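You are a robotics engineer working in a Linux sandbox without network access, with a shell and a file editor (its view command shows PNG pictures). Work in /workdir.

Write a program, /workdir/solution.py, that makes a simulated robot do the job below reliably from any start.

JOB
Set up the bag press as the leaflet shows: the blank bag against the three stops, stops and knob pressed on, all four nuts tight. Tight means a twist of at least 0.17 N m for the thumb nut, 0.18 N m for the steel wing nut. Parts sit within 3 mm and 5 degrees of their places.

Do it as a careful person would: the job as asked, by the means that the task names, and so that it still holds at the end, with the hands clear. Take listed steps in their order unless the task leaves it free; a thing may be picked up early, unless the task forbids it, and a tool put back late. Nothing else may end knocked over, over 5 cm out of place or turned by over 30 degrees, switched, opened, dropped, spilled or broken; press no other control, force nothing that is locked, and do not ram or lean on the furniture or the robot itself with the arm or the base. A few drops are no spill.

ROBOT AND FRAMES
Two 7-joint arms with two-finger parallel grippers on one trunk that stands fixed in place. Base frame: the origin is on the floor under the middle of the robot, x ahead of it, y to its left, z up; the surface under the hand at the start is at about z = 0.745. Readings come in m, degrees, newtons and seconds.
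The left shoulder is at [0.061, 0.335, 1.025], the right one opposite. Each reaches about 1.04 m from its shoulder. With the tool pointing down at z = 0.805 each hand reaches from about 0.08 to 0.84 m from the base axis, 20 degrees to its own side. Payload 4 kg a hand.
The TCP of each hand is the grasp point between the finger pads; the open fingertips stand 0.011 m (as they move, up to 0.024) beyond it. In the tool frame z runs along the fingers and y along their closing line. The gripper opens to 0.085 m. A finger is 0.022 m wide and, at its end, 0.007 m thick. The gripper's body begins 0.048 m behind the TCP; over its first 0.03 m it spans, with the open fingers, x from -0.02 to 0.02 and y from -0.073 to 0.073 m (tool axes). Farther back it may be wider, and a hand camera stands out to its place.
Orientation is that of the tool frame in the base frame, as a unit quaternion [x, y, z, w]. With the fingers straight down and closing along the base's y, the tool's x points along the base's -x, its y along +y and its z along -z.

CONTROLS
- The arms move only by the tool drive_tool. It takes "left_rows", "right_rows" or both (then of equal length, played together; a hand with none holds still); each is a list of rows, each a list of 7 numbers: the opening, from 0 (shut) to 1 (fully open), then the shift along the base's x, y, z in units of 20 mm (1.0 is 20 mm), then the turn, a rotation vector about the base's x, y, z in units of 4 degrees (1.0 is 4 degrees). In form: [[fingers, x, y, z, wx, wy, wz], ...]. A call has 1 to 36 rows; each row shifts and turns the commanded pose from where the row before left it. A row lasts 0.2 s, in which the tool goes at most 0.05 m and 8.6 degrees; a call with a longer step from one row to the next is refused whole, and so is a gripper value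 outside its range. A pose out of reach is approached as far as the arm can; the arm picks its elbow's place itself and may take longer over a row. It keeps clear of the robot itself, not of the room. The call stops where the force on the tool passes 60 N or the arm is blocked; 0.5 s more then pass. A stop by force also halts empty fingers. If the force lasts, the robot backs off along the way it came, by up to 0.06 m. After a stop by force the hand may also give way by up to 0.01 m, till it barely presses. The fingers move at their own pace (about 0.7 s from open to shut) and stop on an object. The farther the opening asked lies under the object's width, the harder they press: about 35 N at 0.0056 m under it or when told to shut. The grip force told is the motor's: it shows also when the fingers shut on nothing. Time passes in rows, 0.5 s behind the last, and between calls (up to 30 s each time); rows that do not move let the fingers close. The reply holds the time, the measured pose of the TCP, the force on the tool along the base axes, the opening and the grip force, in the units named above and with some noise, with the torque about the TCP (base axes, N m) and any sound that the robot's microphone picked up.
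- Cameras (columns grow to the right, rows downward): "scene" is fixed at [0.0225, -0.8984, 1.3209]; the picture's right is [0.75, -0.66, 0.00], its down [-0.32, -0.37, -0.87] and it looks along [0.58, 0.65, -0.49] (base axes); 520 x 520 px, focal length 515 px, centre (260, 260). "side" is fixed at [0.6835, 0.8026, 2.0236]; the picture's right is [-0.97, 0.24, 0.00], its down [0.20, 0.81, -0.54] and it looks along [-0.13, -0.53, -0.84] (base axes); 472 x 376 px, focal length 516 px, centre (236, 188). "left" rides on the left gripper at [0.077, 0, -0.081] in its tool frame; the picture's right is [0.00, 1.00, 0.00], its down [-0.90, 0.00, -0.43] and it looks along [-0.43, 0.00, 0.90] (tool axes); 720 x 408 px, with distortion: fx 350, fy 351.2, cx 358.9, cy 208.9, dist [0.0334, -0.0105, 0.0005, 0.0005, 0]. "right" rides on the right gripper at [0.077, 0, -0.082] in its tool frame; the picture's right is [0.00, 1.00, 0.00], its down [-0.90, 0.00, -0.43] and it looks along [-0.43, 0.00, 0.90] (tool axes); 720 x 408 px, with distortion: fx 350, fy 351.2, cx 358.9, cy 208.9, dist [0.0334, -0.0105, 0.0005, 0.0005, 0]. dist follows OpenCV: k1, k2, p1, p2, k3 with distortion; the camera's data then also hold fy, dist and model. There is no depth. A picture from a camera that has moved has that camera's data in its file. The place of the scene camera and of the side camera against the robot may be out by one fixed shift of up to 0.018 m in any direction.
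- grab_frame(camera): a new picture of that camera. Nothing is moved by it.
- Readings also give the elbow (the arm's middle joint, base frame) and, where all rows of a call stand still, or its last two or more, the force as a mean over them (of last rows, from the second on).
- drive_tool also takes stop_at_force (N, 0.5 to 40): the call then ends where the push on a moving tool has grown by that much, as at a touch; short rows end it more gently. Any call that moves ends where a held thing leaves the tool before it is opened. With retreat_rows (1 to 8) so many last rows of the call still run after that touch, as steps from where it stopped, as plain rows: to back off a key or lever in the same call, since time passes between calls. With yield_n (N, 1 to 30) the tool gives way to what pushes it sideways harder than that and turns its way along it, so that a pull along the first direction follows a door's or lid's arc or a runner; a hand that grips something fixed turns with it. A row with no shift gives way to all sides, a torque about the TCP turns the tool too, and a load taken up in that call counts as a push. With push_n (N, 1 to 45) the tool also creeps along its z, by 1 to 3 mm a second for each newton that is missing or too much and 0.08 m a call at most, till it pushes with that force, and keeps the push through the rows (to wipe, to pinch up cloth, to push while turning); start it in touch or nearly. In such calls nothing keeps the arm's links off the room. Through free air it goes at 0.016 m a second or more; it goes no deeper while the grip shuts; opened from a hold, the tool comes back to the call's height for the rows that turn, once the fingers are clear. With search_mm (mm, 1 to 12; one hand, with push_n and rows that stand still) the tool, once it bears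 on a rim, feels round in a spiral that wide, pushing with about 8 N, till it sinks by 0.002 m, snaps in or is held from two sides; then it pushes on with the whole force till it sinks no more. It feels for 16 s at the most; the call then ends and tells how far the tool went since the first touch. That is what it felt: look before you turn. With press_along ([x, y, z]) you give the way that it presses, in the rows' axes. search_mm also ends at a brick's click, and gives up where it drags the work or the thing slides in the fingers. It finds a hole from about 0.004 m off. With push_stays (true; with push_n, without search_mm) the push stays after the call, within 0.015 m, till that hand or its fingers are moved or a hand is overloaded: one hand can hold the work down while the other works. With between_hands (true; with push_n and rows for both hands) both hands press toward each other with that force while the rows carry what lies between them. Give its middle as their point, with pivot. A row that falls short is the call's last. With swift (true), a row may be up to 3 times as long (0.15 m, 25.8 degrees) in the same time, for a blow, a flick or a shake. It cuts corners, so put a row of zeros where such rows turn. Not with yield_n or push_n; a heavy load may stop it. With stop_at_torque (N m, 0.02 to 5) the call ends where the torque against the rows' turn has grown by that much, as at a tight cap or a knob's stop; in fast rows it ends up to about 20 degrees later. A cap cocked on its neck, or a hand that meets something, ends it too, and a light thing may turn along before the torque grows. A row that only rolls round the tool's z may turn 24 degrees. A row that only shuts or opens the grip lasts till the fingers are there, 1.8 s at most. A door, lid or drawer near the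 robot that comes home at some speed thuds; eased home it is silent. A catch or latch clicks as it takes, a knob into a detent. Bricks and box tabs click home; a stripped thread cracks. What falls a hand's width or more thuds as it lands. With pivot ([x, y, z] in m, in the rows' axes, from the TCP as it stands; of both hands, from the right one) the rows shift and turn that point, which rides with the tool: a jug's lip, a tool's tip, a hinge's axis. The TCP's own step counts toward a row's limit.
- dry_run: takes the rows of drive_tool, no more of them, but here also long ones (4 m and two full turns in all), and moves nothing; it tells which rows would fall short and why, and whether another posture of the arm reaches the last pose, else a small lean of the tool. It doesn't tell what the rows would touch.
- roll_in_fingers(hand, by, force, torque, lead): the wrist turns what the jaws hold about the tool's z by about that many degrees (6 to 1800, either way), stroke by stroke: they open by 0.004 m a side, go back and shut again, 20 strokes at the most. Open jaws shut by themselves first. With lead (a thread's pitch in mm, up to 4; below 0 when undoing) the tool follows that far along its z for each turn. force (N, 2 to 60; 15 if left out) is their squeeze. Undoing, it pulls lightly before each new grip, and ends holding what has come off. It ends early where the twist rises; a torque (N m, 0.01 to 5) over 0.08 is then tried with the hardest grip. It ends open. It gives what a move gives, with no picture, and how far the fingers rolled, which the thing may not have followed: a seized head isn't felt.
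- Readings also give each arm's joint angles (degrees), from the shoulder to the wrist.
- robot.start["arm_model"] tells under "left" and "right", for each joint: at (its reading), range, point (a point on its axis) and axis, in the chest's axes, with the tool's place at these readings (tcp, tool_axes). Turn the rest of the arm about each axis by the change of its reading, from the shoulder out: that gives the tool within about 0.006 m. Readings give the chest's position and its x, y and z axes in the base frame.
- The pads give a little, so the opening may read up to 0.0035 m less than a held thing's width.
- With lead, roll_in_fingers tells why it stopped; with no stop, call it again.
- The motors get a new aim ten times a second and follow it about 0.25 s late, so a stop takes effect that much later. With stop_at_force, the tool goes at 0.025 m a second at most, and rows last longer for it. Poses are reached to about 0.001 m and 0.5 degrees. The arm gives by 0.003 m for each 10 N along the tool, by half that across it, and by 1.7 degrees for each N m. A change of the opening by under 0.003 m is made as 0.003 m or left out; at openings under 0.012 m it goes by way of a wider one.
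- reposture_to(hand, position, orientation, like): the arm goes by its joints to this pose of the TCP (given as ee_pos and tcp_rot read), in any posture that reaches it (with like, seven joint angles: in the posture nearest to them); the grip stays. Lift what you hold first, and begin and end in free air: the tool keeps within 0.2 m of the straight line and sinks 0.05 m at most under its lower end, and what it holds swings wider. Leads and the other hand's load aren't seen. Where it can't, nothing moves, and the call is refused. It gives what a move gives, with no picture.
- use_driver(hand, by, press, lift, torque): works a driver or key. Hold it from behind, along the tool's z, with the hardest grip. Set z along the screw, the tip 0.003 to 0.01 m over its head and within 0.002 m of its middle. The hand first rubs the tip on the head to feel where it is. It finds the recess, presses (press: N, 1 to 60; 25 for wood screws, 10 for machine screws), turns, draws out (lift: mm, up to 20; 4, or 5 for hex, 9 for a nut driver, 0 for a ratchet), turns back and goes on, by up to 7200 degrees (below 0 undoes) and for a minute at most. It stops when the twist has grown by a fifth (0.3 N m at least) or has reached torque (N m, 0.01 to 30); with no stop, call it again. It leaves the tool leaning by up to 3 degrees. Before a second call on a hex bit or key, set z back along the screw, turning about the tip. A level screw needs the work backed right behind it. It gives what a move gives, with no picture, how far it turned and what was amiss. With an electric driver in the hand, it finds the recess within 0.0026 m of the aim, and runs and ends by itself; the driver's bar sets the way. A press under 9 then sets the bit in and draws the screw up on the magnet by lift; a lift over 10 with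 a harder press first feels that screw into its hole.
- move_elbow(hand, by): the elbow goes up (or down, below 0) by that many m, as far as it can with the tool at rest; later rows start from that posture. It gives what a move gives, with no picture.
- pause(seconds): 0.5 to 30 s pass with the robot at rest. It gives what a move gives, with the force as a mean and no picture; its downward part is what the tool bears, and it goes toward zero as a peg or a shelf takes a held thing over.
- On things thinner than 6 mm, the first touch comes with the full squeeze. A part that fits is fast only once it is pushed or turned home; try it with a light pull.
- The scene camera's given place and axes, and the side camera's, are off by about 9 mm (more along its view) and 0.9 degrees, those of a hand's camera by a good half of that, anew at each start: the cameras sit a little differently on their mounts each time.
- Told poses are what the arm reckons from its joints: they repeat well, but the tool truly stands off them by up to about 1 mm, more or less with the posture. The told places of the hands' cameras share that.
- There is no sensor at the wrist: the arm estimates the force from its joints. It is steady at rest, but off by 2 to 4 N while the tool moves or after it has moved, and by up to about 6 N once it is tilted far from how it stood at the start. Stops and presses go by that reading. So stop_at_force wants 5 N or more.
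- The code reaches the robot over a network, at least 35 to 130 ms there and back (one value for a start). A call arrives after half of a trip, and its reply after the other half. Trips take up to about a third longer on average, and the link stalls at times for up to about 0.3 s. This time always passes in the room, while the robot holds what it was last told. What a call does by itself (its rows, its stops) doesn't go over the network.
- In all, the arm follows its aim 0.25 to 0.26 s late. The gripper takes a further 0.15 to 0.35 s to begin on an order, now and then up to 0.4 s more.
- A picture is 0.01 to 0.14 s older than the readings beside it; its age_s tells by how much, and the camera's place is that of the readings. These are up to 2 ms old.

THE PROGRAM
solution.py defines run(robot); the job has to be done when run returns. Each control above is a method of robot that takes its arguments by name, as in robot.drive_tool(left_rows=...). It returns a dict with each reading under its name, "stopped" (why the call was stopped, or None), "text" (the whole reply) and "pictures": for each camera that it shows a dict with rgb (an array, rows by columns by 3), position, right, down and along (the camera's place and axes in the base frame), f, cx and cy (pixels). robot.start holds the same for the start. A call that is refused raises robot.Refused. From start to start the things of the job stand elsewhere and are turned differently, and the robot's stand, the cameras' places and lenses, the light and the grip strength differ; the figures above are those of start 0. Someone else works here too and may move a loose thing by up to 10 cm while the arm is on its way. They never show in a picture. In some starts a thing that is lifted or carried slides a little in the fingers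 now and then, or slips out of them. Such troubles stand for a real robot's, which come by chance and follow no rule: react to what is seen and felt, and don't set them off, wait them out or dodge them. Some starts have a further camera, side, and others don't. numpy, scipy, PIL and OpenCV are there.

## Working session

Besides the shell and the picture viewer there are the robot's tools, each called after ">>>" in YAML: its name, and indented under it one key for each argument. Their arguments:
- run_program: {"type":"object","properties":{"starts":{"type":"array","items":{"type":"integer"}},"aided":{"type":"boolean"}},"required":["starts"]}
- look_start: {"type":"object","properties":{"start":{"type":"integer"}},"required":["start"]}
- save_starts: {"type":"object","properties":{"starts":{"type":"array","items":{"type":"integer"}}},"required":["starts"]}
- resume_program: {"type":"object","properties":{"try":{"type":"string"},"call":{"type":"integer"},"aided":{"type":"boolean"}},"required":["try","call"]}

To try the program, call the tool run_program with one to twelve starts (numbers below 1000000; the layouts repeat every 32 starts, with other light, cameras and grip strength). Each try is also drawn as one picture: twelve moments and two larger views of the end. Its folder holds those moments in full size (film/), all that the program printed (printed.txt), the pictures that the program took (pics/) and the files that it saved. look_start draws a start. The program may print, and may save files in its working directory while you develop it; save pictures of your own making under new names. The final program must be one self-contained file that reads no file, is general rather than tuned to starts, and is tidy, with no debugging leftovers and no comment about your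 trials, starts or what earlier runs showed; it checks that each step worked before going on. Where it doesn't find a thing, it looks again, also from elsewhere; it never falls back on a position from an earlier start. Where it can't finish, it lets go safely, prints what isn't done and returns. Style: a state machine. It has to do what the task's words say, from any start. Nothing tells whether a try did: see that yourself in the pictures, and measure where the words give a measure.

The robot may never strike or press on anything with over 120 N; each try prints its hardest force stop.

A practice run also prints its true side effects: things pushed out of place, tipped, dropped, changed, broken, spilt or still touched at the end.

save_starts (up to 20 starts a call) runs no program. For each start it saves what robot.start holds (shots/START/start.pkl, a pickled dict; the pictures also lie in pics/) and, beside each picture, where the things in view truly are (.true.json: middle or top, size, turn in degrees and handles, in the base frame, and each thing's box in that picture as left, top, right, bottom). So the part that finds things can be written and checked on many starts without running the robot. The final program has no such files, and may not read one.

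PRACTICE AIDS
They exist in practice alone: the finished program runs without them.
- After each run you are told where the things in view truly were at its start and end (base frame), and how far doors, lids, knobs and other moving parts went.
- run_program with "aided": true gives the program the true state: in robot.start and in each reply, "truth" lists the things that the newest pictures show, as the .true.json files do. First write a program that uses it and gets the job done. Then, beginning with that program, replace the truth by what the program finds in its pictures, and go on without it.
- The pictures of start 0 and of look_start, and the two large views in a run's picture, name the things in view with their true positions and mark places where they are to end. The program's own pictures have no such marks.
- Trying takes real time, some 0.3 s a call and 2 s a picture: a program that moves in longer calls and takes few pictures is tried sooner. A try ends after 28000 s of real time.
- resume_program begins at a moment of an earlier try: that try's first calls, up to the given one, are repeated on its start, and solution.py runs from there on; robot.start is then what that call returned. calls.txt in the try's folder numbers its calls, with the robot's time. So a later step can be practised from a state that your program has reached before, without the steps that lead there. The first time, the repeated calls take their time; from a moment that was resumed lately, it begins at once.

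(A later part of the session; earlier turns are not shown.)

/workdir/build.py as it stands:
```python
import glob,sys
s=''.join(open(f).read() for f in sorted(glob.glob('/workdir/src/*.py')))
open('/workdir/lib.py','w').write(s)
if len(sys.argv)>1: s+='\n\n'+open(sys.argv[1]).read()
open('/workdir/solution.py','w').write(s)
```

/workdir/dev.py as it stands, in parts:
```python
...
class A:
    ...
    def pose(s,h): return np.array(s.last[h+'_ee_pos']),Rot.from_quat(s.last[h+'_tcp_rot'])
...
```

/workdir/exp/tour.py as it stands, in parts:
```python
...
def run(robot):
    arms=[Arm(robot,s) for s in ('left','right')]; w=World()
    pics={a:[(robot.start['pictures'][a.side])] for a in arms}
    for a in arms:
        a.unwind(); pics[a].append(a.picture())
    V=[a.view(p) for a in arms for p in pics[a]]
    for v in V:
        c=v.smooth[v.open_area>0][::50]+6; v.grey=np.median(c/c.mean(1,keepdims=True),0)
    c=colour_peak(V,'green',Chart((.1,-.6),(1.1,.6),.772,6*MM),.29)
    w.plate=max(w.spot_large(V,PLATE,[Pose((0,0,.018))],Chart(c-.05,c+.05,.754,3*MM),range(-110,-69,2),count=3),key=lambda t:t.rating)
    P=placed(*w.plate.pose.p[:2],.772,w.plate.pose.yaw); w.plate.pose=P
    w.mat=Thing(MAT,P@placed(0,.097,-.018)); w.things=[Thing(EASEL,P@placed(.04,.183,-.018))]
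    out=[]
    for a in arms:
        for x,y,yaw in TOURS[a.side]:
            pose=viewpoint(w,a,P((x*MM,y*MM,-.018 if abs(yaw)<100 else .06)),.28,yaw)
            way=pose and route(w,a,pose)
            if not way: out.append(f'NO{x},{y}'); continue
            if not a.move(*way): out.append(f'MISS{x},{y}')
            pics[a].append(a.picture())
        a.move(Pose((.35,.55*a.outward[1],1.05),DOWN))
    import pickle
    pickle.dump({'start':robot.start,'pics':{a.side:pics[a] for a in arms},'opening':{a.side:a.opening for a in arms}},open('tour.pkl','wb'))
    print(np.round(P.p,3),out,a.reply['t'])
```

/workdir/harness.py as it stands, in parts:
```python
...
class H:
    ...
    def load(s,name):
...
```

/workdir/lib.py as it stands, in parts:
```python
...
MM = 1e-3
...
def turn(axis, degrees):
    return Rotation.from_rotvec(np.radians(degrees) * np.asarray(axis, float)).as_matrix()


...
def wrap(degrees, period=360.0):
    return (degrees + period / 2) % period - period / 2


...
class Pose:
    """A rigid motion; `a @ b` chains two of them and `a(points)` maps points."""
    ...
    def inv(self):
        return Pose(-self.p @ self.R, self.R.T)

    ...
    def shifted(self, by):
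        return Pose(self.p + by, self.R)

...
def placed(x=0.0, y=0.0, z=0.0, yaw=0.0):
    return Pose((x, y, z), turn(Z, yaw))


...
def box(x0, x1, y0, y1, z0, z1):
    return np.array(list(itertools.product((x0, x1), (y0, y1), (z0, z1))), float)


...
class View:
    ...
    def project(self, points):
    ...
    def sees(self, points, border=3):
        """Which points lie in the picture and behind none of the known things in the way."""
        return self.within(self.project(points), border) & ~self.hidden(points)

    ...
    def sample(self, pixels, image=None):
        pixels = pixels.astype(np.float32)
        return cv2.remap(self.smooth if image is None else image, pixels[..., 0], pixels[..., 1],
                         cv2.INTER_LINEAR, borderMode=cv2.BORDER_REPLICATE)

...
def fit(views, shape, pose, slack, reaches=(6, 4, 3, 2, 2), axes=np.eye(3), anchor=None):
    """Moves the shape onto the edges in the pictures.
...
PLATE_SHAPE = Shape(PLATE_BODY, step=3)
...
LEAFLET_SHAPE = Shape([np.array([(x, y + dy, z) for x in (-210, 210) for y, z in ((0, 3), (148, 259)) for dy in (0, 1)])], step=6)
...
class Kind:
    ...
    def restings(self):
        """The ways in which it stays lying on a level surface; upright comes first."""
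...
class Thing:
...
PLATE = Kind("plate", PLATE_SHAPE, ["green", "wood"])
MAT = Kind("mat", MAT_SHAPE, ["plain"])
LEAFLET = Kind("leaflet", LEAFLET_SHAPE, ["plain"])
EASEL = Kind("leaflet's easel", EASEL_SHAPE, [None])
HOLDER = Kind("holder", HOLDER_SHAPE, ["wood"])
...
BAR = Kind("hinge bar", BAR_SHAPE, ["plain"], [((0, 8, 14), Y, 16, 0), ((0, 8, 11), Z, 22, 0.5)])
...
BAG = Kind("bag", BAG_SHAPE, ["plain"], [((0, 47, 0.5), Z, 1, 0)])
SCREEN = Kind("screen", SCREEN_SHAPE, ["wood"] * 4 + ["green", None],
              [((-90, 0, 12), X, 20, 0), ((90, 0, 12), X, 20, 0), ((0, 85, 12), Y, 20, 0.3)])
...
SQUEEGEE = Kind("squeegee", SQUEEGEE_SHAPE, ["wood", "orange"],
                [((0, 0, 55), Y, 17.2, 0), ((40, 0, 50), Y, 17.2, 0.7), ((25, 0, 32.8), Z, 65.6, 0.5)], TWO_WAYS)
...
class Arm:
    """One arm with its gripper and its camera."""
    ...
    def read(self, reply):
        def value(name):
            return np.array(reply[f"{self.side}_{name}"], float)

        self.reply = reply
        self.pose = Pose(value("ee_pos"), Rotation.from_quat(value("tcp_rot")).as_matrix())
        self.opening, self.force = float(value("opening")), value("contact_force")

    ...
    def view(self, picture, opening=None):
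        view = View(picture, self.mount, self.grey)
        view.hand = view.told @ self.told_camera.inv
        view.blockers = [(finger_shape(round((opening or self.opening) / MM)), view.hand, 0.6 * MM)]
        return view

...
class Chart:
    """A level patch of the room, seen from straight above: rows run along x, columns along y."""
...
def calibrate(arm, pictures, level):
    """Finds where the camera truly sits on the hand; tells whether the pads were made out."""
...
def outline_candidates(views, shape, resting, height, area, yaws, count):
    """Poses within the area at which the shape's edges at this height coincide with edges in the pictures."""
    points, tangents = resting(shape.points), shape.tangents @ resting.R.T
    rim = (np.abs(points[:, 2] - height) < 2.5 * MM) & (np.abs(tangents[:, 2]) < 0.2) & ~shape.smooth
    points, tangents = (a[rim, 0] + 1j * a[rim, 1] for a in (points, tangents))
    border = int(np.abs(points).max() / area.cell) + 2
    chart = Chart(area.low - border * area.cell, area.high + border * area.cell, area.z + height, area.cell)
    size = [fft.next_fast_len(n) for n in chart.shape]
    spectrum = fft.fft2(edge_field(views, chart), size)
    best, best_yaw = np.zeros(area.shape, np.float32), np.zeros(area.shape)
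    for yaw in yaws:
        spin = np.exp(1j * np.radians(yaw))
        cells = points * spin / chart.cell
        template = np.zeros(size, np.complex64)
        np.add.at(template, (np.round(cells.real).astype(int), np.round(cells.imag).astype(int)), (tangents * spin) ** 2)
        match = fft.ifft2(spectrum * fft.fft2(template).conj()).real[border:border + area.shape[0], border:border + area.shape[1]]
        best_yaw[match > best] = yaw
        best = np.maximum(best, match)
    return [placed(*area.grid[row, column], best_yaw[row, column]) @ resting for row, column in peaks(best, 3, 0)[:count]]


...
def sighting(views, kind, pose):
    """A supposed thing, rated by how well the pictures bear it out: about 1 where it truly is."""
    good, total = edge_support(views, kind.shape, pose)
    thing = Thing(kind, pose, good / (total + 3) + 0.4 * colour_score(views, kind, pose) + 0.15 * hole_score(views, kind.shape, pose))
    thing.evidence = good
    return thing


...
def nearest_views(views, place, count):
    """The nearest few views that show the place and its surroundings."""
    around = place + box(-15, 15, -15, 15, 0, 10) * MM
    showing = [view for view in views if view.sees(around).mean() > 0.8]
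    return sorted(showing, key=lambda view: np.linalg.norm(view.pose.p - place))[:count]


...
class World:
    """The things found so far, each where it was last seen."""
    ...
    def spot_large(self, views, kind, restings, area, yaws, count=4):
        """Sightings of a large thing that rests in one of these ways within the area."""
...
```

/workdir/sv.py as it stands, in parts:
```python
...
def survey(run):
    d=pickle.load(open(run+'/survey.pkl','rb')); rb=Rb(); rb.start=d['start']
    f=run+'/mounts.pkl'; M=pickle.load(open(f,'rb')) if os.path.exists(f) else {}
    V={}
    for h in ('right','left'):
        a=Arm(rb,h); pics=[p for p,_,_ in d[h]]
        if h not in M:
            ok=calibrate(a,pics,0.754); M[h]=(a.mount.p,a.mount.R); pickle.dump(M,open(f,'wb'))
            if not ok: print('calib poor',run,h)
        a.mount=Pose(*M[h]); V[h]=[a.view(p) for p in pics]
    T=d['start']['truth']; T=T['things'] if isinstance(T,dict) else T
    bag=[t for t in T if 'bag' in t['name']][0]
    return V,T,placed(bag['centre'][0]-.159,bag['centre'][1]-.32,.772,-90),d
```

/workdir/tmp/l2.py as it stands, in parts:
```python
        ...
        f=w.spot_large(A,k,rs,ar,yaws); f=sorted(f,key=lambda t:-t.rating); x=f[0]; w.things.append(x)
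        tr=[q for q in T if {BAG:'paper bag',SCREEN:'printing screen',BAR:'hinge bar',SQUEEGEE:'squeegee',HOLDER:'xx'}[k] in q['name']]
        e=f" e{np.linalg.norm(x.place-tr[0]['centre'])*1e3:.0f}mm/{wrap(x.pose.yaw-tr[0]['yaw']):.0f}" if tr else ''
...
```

View /workdir/tmp/a.png

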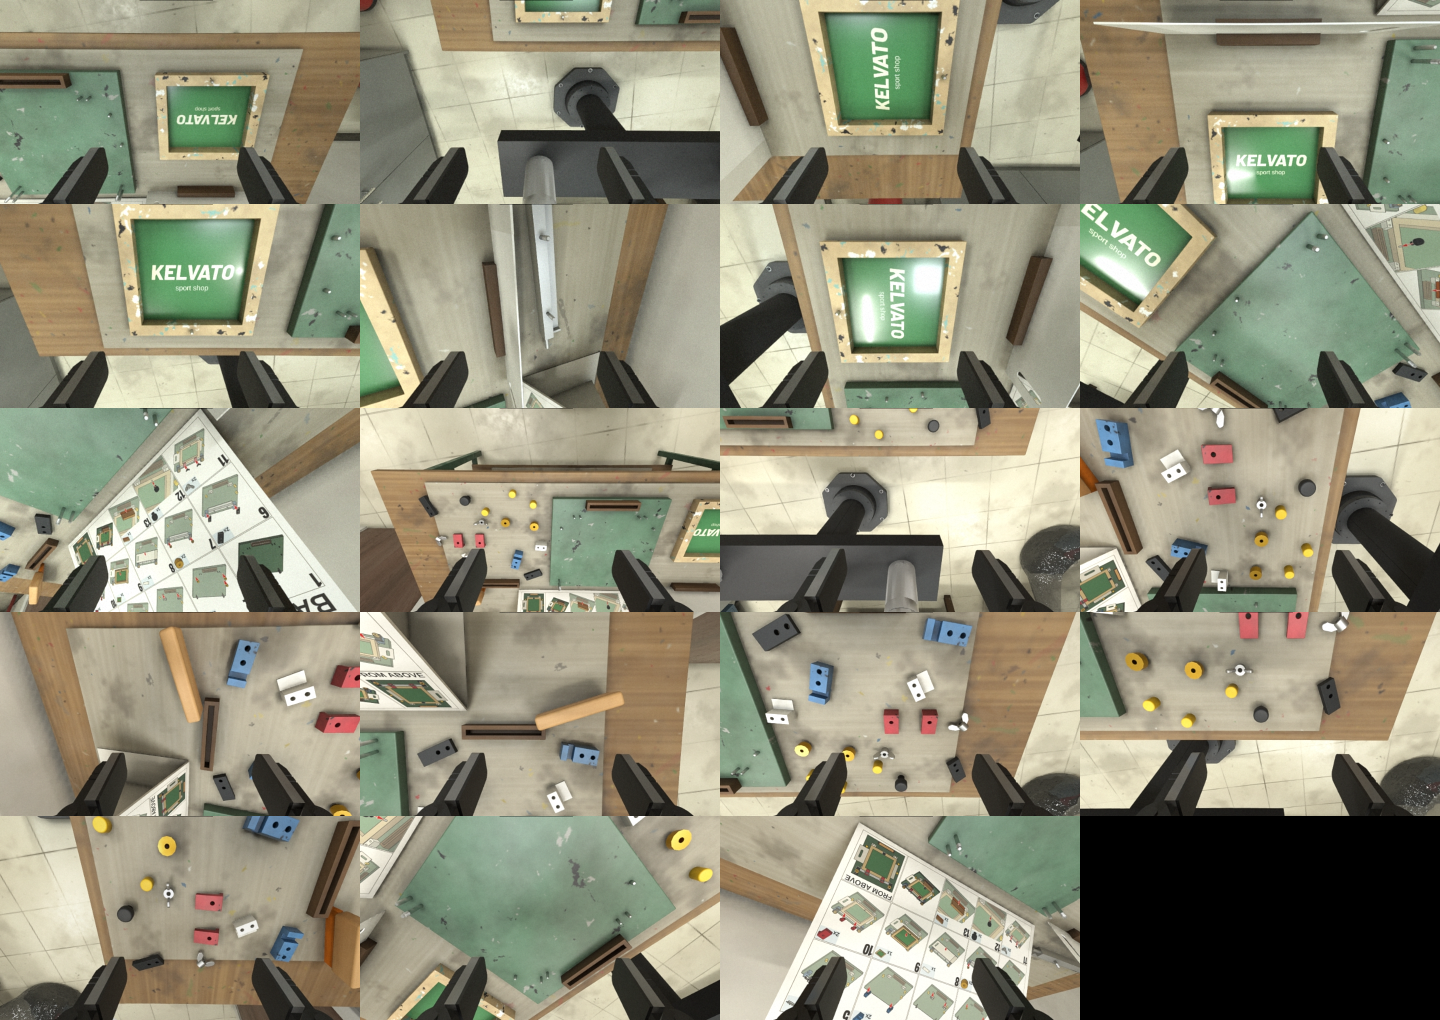

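```bash
cd /workdir && cat > tv.py <<'EOF'
"""tour data"""
import pickle,os,glob,json,numpy as np
from lib import *
class Rb: pass
RUNS=sorted(glob.glob('/workdir/runs/*/tour.pkl'))
def truth(layout):
    T=[]
    for f in glob.glob(f'/workdir/shots/{layout}/pics/*.true.json'):
        t=json.load(open(f)); t=t['things'] if isinstance(t,dict) else t
        T+=[a for a in t if not any(a['name']==b['name'] and np.allclose(a['centre'],b['centre'],atol=.003) for b in T)]
    return T
def tour(f):
    d=pickle.load(open(f,'rb')); rb=Rb(); rb.start=d['start']; n=int(f.split('start')[-1].split('/')[0])
    g=f.replace('tour.pkl','mounts.pkl'); M=pickle.load(open(g,'rb')) if os.path.exists(g) else {}
    T=truth(n%32); bag=[t for t in T if 'paper bag' in t['name']][0]; P=placed(bag['centre'][0]-.159,bag['centre'][1]-.32,.772,-90)
    V={}
    for h in ('left','right'):
        a=Arm(rb,h); pics=d['pics'][h]
        if h not in M:
            ok=calibrate(a,pics[2:],0.754); M[h]=(a.mount.p,a.mount.R); pickle.dump(M,open(g,'wb'))
            if not ok: print('calib poor',f,h)
        a.mount=Pose(*M[h]); V[h]=[a.view(p) for p in pics]
        mat=P@placed(.0004,.0972,-.018)
        spots=mat(np.c_[np.random.default_rng(0).uniform(-1,1,(500,2))*(.46,.28),np.zeros(500)])
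        spots=spots[(np.abs(P.inv(spots)[:,0])>.26)]
        cols=np.vstack([v.sample(v.project(spots[v.sees(spots)])[None])[0] for v in V[h] if v.sees(spots).any()])
        for v in V[h]: v.grey=np.median(cols/cols.mean(1,keepdims=True),0)
    return n,V,T,P
EOF
python3 - <<'EOF'
s=open('/workdir/src/e_find.py').read()
s=s.replace('''    points, tangents = (a[rim, 0] + 1j * a[rim, 1] for a in (points, tangents))
    border''','''    points, tangents = (a[rim, 0] + 1j * a[rim, 1] for a in (points, tangents))
    lengthwise = (tangents ** 2 * np.mean(tangents ** 2).conj()).real >= 0
    weights = np.where(lengthwise, lengthwise.sum(), (~lengthwise).sum()) ** -0.8
    border''')
s=s.replace("(tangents * spin) ** 2)","weights * (tangents * spin) ** 2)")
open('/workdir/src/e_find.py','w').write(s)
EOF
python3 build.py; cat > tmp/l3.py <<'EOF'
from tv import *
import time,sys
best=lambda f:max(f,key=lambda t:t.rating)
for run in RUNS:
    n,V,T,P=tour(run); t=time.time()
    A=V['left']+V['right']
    w=World(); w.plate=Thing(PLATE,P)
    def area(x0,x1,y0,y1,cell=3): c=P(box(x0,x1,y0,y1,0,0)*MM); return Chart(c.min(0),c.max(0),.754,cell*MM)
    r=lambda t:f'{t.kind.name[-6:]} {np.round((P.inv@t.pose).p*1e3).astype(int).tolist()} {(P.inv@t.pose).yaw:.0f}/{t.pose.tilt:.0f} {t.rating:.2f}'
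    out=[]
    pl=sighting(A,PLATE,fit(A,PLATE_SHAPE,P.shifted((.004,-.004,0)),(8,8,3,.05,.05,1),(8,5,3,2,2))); out.append(f'plate {np.round((P.inv@pl.pose).p*1e3,1)} {pl.rating:.2f}')
    w.mat=best(w.spot_large(A,MAT,[Pose((0,0,.009))],Chart(P.p-.2,P.p+.2,.745,3*MM),range(-96,-83,1))); out.append(r(w.mat))
    f=[]; near=nearest_views(A,P((0,.22,.05)),4)
    for dx,dy in itertools.product(range(-200,201,20),range(170,300,25)):
        f.append(sighting(near,LEAFLET,fit(near,LEAFLET_SHAPE,P@placed(dx*MM,dy*MM,-.018),(20,20,1,.3,.3,4),(14,8,4))))
    l=best(f); w.things.append(Thing(EASEL,l.pose)); out.append(r(l)+f' {time.time()-t:.0f}s')
    for k,rs,ar,yaws in ((BAG,[Pose((0,0,.0608),turn(X,93))],area(-450,-200,50,260,2),range(-104,-75,2)),(SCREEN,SCREEN.restings[:1],area(-560,560,-210,380),range(0,180,2)),(BAR,BAR.restings[:1],area(-560,560,-210,380,2),range(0,180,2)),(SQUEEGEE,SQUEEGEE.restings,area(150,590,-210,380,2),range(0,180,4)),(HOLDER,[Pose()],area(150,590,-210,380,2),range(0,180,4))):
        f=w.spot_large(A,k,rs,ar,yaws); f=sorted(f,key=lambda t:-t.rating); x=f[0]; w.things.append(x)
        tr=[q for q in T if {BAG:'paper bag',SCREEN:'printing screen',BAR:'hinge bar',SQUEEGEE:'squeegee',HOLDER:'xx'}[k] in q['name']]
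        e=f" e{np.linalg.norm(x.place-tr[0]['centre'])*1e3:.0f}mm/{wrap(x.pose.yaw-tr[0]['yaw']):.0f}" if tr else ''
        out.append((r(x) if k in (HOLDER,SQUEEGEE) else k.name[-6:]+f' {x.rating:.2f}')+f'({f[1].rating:.2f})'+e)
    print(n,round(time.time()-t),' | '.join(out),flush=True)
EOF
./py tmp/l3.py
```

```text
64 20 plate [ 0.1  1.2 -1.4] 1.00 | mat [1, 98, -18] 0/0 0.90 | eaflet [40, 185, -17] 0/0 1.31 7s | bag 0.98(0.80) e2mm/0 | screen 0.93(0.73) e2mm/-0 | ge bar 0.81(0.67) e3mm/0 | ueegee [478, 116, -13] 121/91 1.03(0.40) e1mm/178 | holder [310, 154, -18] 180/0 1.09(1.08)
68 18 plate [ 1.3  2.2 -0.3] 1.00 | mat [2, 99, -17] -0/0 0.86 | eaflet [43, 190, -17] 1/1 0.89 6s | bag 0.99(0.86) e6mm/-0 | screen 0.82(0.64) e2mm/179 | ge bar 0.95(0.90) e2mm/-0 | ueegee [310, 153, -18] -180/0 0.86(0.71) e3mm/-180 | holder [415, -61, -19] -89/0 0.28(0.26)
74 20 plate [ 0.3  0.  -0.4] 0.96 | mat [0, 98, -17] 0/0 0.88 | eaflet [40, 184, -17] 0/0 1.15 6s | bag 1.00(0.86) e2mm/-0 | screen 0.75(0.56) e3mm/180 | ge bar 0.95(0.87) e2mm/-0 | ueegee [463, 120, -19] 148/1 1.06(0.46) e2mm/-0 | holder [310, 151, -17] -180/0 1.12(1.11)
79 20 plate [ 0.8 -0.4 -0.9] 0.88 | mat [0, 97, -17] -0/0 0.86 | eaflet [40, 184, -17] 0/0 1.20 7s | bag 0.90(0.86) e8mm/-0 | screen 0.62(0.52) e2mm/-180 | ge bar 1.15(0.89) e2mm/0 | ueegee [414, 187, -20] -162/1 0.91(0.41) e2mm/180 | holder [310, 151, -17] -180/0 0.98(0.96)
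85 19 plate [ 1.7  2.1 -3.4] 0.85 | mat [1, 99, -19] -0/0 0.79 | eaflet [40, 185, -17] -0/0 1.00 7s | bag 0.83(0.82) e4mm/0 | screen 0.75(0.59) e2mm/180 | ge bar 0.96(0.82) e2mm/0 | ueegee [335, 235, -24] 121/1 0.90(0.45) e6mm/0 | holder [312, 154, -18] -0/1 0.89(0.88)
87 19 plate [-0.1  1.3 -0.9] 0.90 | mat [0, 98, -17] 0/0 0.88 | eaflet [39, 185, -17] 0/0 1.15 6s | bag 0.84(0.81) e2mm/0 | screen 0.75(0.56) e1mm/-180 | ge bar 0.81(0.72) e1mm/-0 | ueegee [353, 238, -21] -97/1 1.01(0.69) e3mm/-0 | holder [310, 153, -18] -180/0 1.16(1.14)
94 19 plate [ 0.2  1.6 -0.9] 0.94 | mat [1, 99, -18] -0/0 0.91 | eaflet [40, 184, -16] -0/1 1.02 6s | bag 0.89(0.82) e2mm/0 | screen 0.80(0.59) e1mm/180 | ge bar 0.84(0.69) e1mm/0 | ueegee [310, 153, -18] 180/1 0.83(0.66) e2mm/180 | holder [219, -130, -21] 95/0 0.27(0.26)
95 19 plate [-0.5 -0.7 -1.7] 0.91 | mat [1, 98, -17] -0/0 0.92 | eaflet [40, 183, -16] -0/0 1.27 6s | bag 0.91(0.80) e3mm/-0 | screen 0.73(0.54) e2mm/180 | ge bar 0.91(0.79) e1mm/0 | ueegee [482, -98, -18] 102/91 0.70(0.40) e2mm/-180 | holder [310, 151, -18] 180/0 1.23(1.23)
```

```bash
cd /workdir && grep -h "search\|press\|snap" runs/014_start59/printed.txt | cut -c1-520 | head -14; echo; cut -c1-330 runs/017_start59/printed.txt | tail -22; cat exp/p5.py
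```

```text
search t 73.4 [-1.6  0.2  1. ] yaw 90.1 F [-0.1 -0.7  2.1] T [0.01, 0.01, -0.07] op 0.0179 | stopped in row 2 (right hand): it sank and bears again, or is held from two sides; the commanded pose is now the measured one
press t 74.7 [-1.2  0.5 -1.9] yaw 90.2 F [-2.1  0.4  1.6] T [0.02, -0.17, -0.01] op 0.0176 | stops so far: 1, the hardest at 60 N / stopped in row 4 (right hand): the force on the tool passed its limit at 60 N (the readings are from after the stop); the commanded pose is now the measured one
search t 103.8 [-2.5  0.3  0.7] yaw 89.2 F [0.3 0.  1.3] T [0.14, 0.03, -0.19] op 0.0176 | stops so far: 1, the hardest at 60 N / stopped in row 2 (right hand): it sank and bears again, or is held from two sides; the commanded pose is now the measured one
press t 105.4 [-2.1  1.1 -1.9] yaw 89.2 F [-0.7 -0.4  0.5] T [0.15, -0.06, -0.13] op 0.0176 | heard: snap / stops so far: 2, the hardest at 60 N / stopped in row 6 (right hand): the force on the tool passed its limit at 60 N (the readings are from after the stop); the commanded pose is now the measured one
search t 131.8 [-1.6 -0.3 -0.5] yaw 0.0 F [-0.1  1.9  0.7] T [-0.25, -0.14, -0.04] op 0.032 | stops so far: 2, the hardest at 60 N / stopped in row 2 (right hand): it sank and bears again, or is held from two sides; the commanded pose is now the measured one
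search t 161.2 [-3.3  0.2 -1.2] yaw -0.1 F [-1.1 -0.7  1.6] T [0.06, -0.2, 0.0] op 0.024 | stops so far: 2, the hardest at 60 N / stopped in row 2 (right hand): it sank and bears again, or is held from two sides; the commanded pose is now the measured one
search t 185.9 [-2.9  0.5 -1.2] yaw -0.1 F [-0.7  1.   1.9] T [-0.14, -0.09, -0.03] op 0.024 | stops so far: 2, the hardest at 60 N / stopped in row 2 (right hand): it sank and bears again, or is held from two sides; the commanded pose is now the measured one
search t 217.4 [-1.7 -1.   5.3] yaw 90.6 F [-1.2  1.2  0.1] T [-0.13, -0.14, -0.04] op 0.024 | stops so far: 2, the hardest at 60 N / stopped in row 2 (right hand): it sank and bears again, or is held from two sides; the commanded pose is now the measured one

roll t 610.2 [ 0.2 -0.5 -0.2] yaw 18.3 F [-0.9  1.1 -0.4] T [0.05, -0.13, -0.05] op 0.0346 | stops so far: 2, the hardest at 60 N / fingers rolled: 203.0 / strokes: 4 / stopped: the twist at the wrist rose to the torque asked for
real 53
   truth [([0.568, 0.038, 0.81], -95.0, 0)]
shut t 613.5 [ 0.5 -1.  -0.8] yaw 60.3 F [-1.5  1.7 -0.8] T [-0.3, -0.32, 0.0] op 0.0224 | stops so far: 2, the hardest at 60 N
  tq [0.05, -0.02, 0.2] 0.87
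  tq [0.05, -0.11, 0.31] 0.87
  tq [-0.2, -0.3, 0.21] 0.82
  tq [-0.31, -0.26, 0.39] 0.92
  tq [-0.07, -0.08, 0.21] 0.75
  tq [0.26, -0.1, 0.13] 0.72
   truth [([0.568, 0.038, 0.81], -105.0, 0)]
  tq open [0.01, 0.08, -0.04]
nut [ 0.569  -0.1976  0.8079] 1.1
stroke0 True t 637.5 [-0.5 -0.3 -0.6] yaw -49.9 F [-2.3 -0.9 -0.4] T [0.36, -0.33, -0.01] op 0.024 | stops so far: 2, the hardest at 60 N
stroke1 False t 652.3 [-2.1 -1.9  0.1] yaw -40.2 F [-3.7  0.4  0. ] T [0.17, -0.34, 0.08] op 0.0237 | stops so far: 2, the hardest at 60 N / stopped in row 19 (right hand): the torque grew by the amount asked; the commanded pose is now the measured one
stroke2 True t 665.8 [-0.4 -0.8  0.2] yaw -50.2 F [-4.2 -3.1 -0.1] T [0.23, -0.51, 0.05] op 0.0224 | stops so far: 2, the hardest at 60 N
stroke3 True t 678.1 [-0.6 -0.2 -0.1] yaw -50.3 F [-4.6  0.8  0.4] T [0.23, -0.06, 0.13] op 0.0221 | stops so far: 2, the hardest at 60 N
stroke14 False t 811.5 [-2.8 -1.4  0.4] yaw -36.0 F [-4.8  1.5  0. ] T [0.11, -0.42, 0.08] op 0.0221 | stops so far: 2, the hardest at 60 N / stopped in row 18 (right hand): the torque grew by the amount asked; the commanded pose is now the measured one
real 260
nut [ 0.5689 -0.1983  0.8038] 1.1
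def run(robot):
    h=H(robot); h.load('s59_nut2'); a=h.R; w=h.w; a.take_pose_as_aim(); ref=a.pose; T=time.time()
    a.read(robot.roll_in_fingers(hand='right',by=720,force=15,torque=0.3,lead=1.0)); rep(a,'roll',ref); print('real',round(time.time()-T)); tell(h,a); a.take_pose_as_aim()
    a.asked_opening=.036; a.move(a.aim.turned(turn(Z,wrap(60-a.yaw)),a.aim.p)); a.set_opening(0); rep(a,'shut',ref)
    for i in range(6):
        a.move(a.aim.turned(turn(Z,-4),a.aim.p)); print('  tq',a.reply['right_ft_torque'],round(yaw_and_lean(a.pose.R)[0]-a.yaw,2))
    tell(h,a); a.set_opening(.04); print('  tq open',a.reply['right_ft_torque']); a.move(a.aim.raised(.06),opening=FULL_OPENING)
    # other nut: leaning strokes
    nut=[t for t in w.all(THUMB_NUT) if t.pose.p[1]<-.1][0]
    def see():
        v=h.look(a,nut.place,.16,0,nut); a.move(a.aim.shifted(a.aim.R[:,1]*.05)); V=w.dress([v,a.look()],nut)
        nut.pose=fit(V,nut.shape,nut.pose,(2,2,4,3,3,.01)); print('nut',np.round(nut.pose.p,4),round(nut.pose.tilt,1)); h.show(V[0],(nut.shape,nut.pose))
    see(); c=nut.pose.p.copy(); c[0]-=.001; c[2]=.772+.0355
    def tool(az,z):
        R=turn(Z,az)@turn(Y,-22)@DOWN
        return Pose(c+Z*(z+.0106)+R[:,2]*(.005-fingertip(.0234)),R)
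    a.asked_opening=.034; h.go(a,tool(50,.04)); a.move(tool(50,0),pace=.01); z=0; T=time.time()
    for i in range(24):
        a.set_opening(.020); z-=.00028
        ok=a.move(*[tool(50-10*k,z) for k in range(1,11)],swing=8.5,stop_at_torque=.25,yield_n=4) if i%2 else a.move(*[tool(50-10*k,z) for k in range(1,11)],swing=8.5,stop_at_torque=.25)
        if i<4 or not ok or i>17: rep(a,f'stroke{i} {ok}',tool(-50,z))
        if not ok and i>3: break
        a.set_opening(.034); a.move(*[tool(-50+20*k,z) for k in range(0,6)])
    print('real',round(time.time()-T))
    a.set_opening(.034); a.move(a.aim.raised(.06),opening=FULL_OPENING); see()
```

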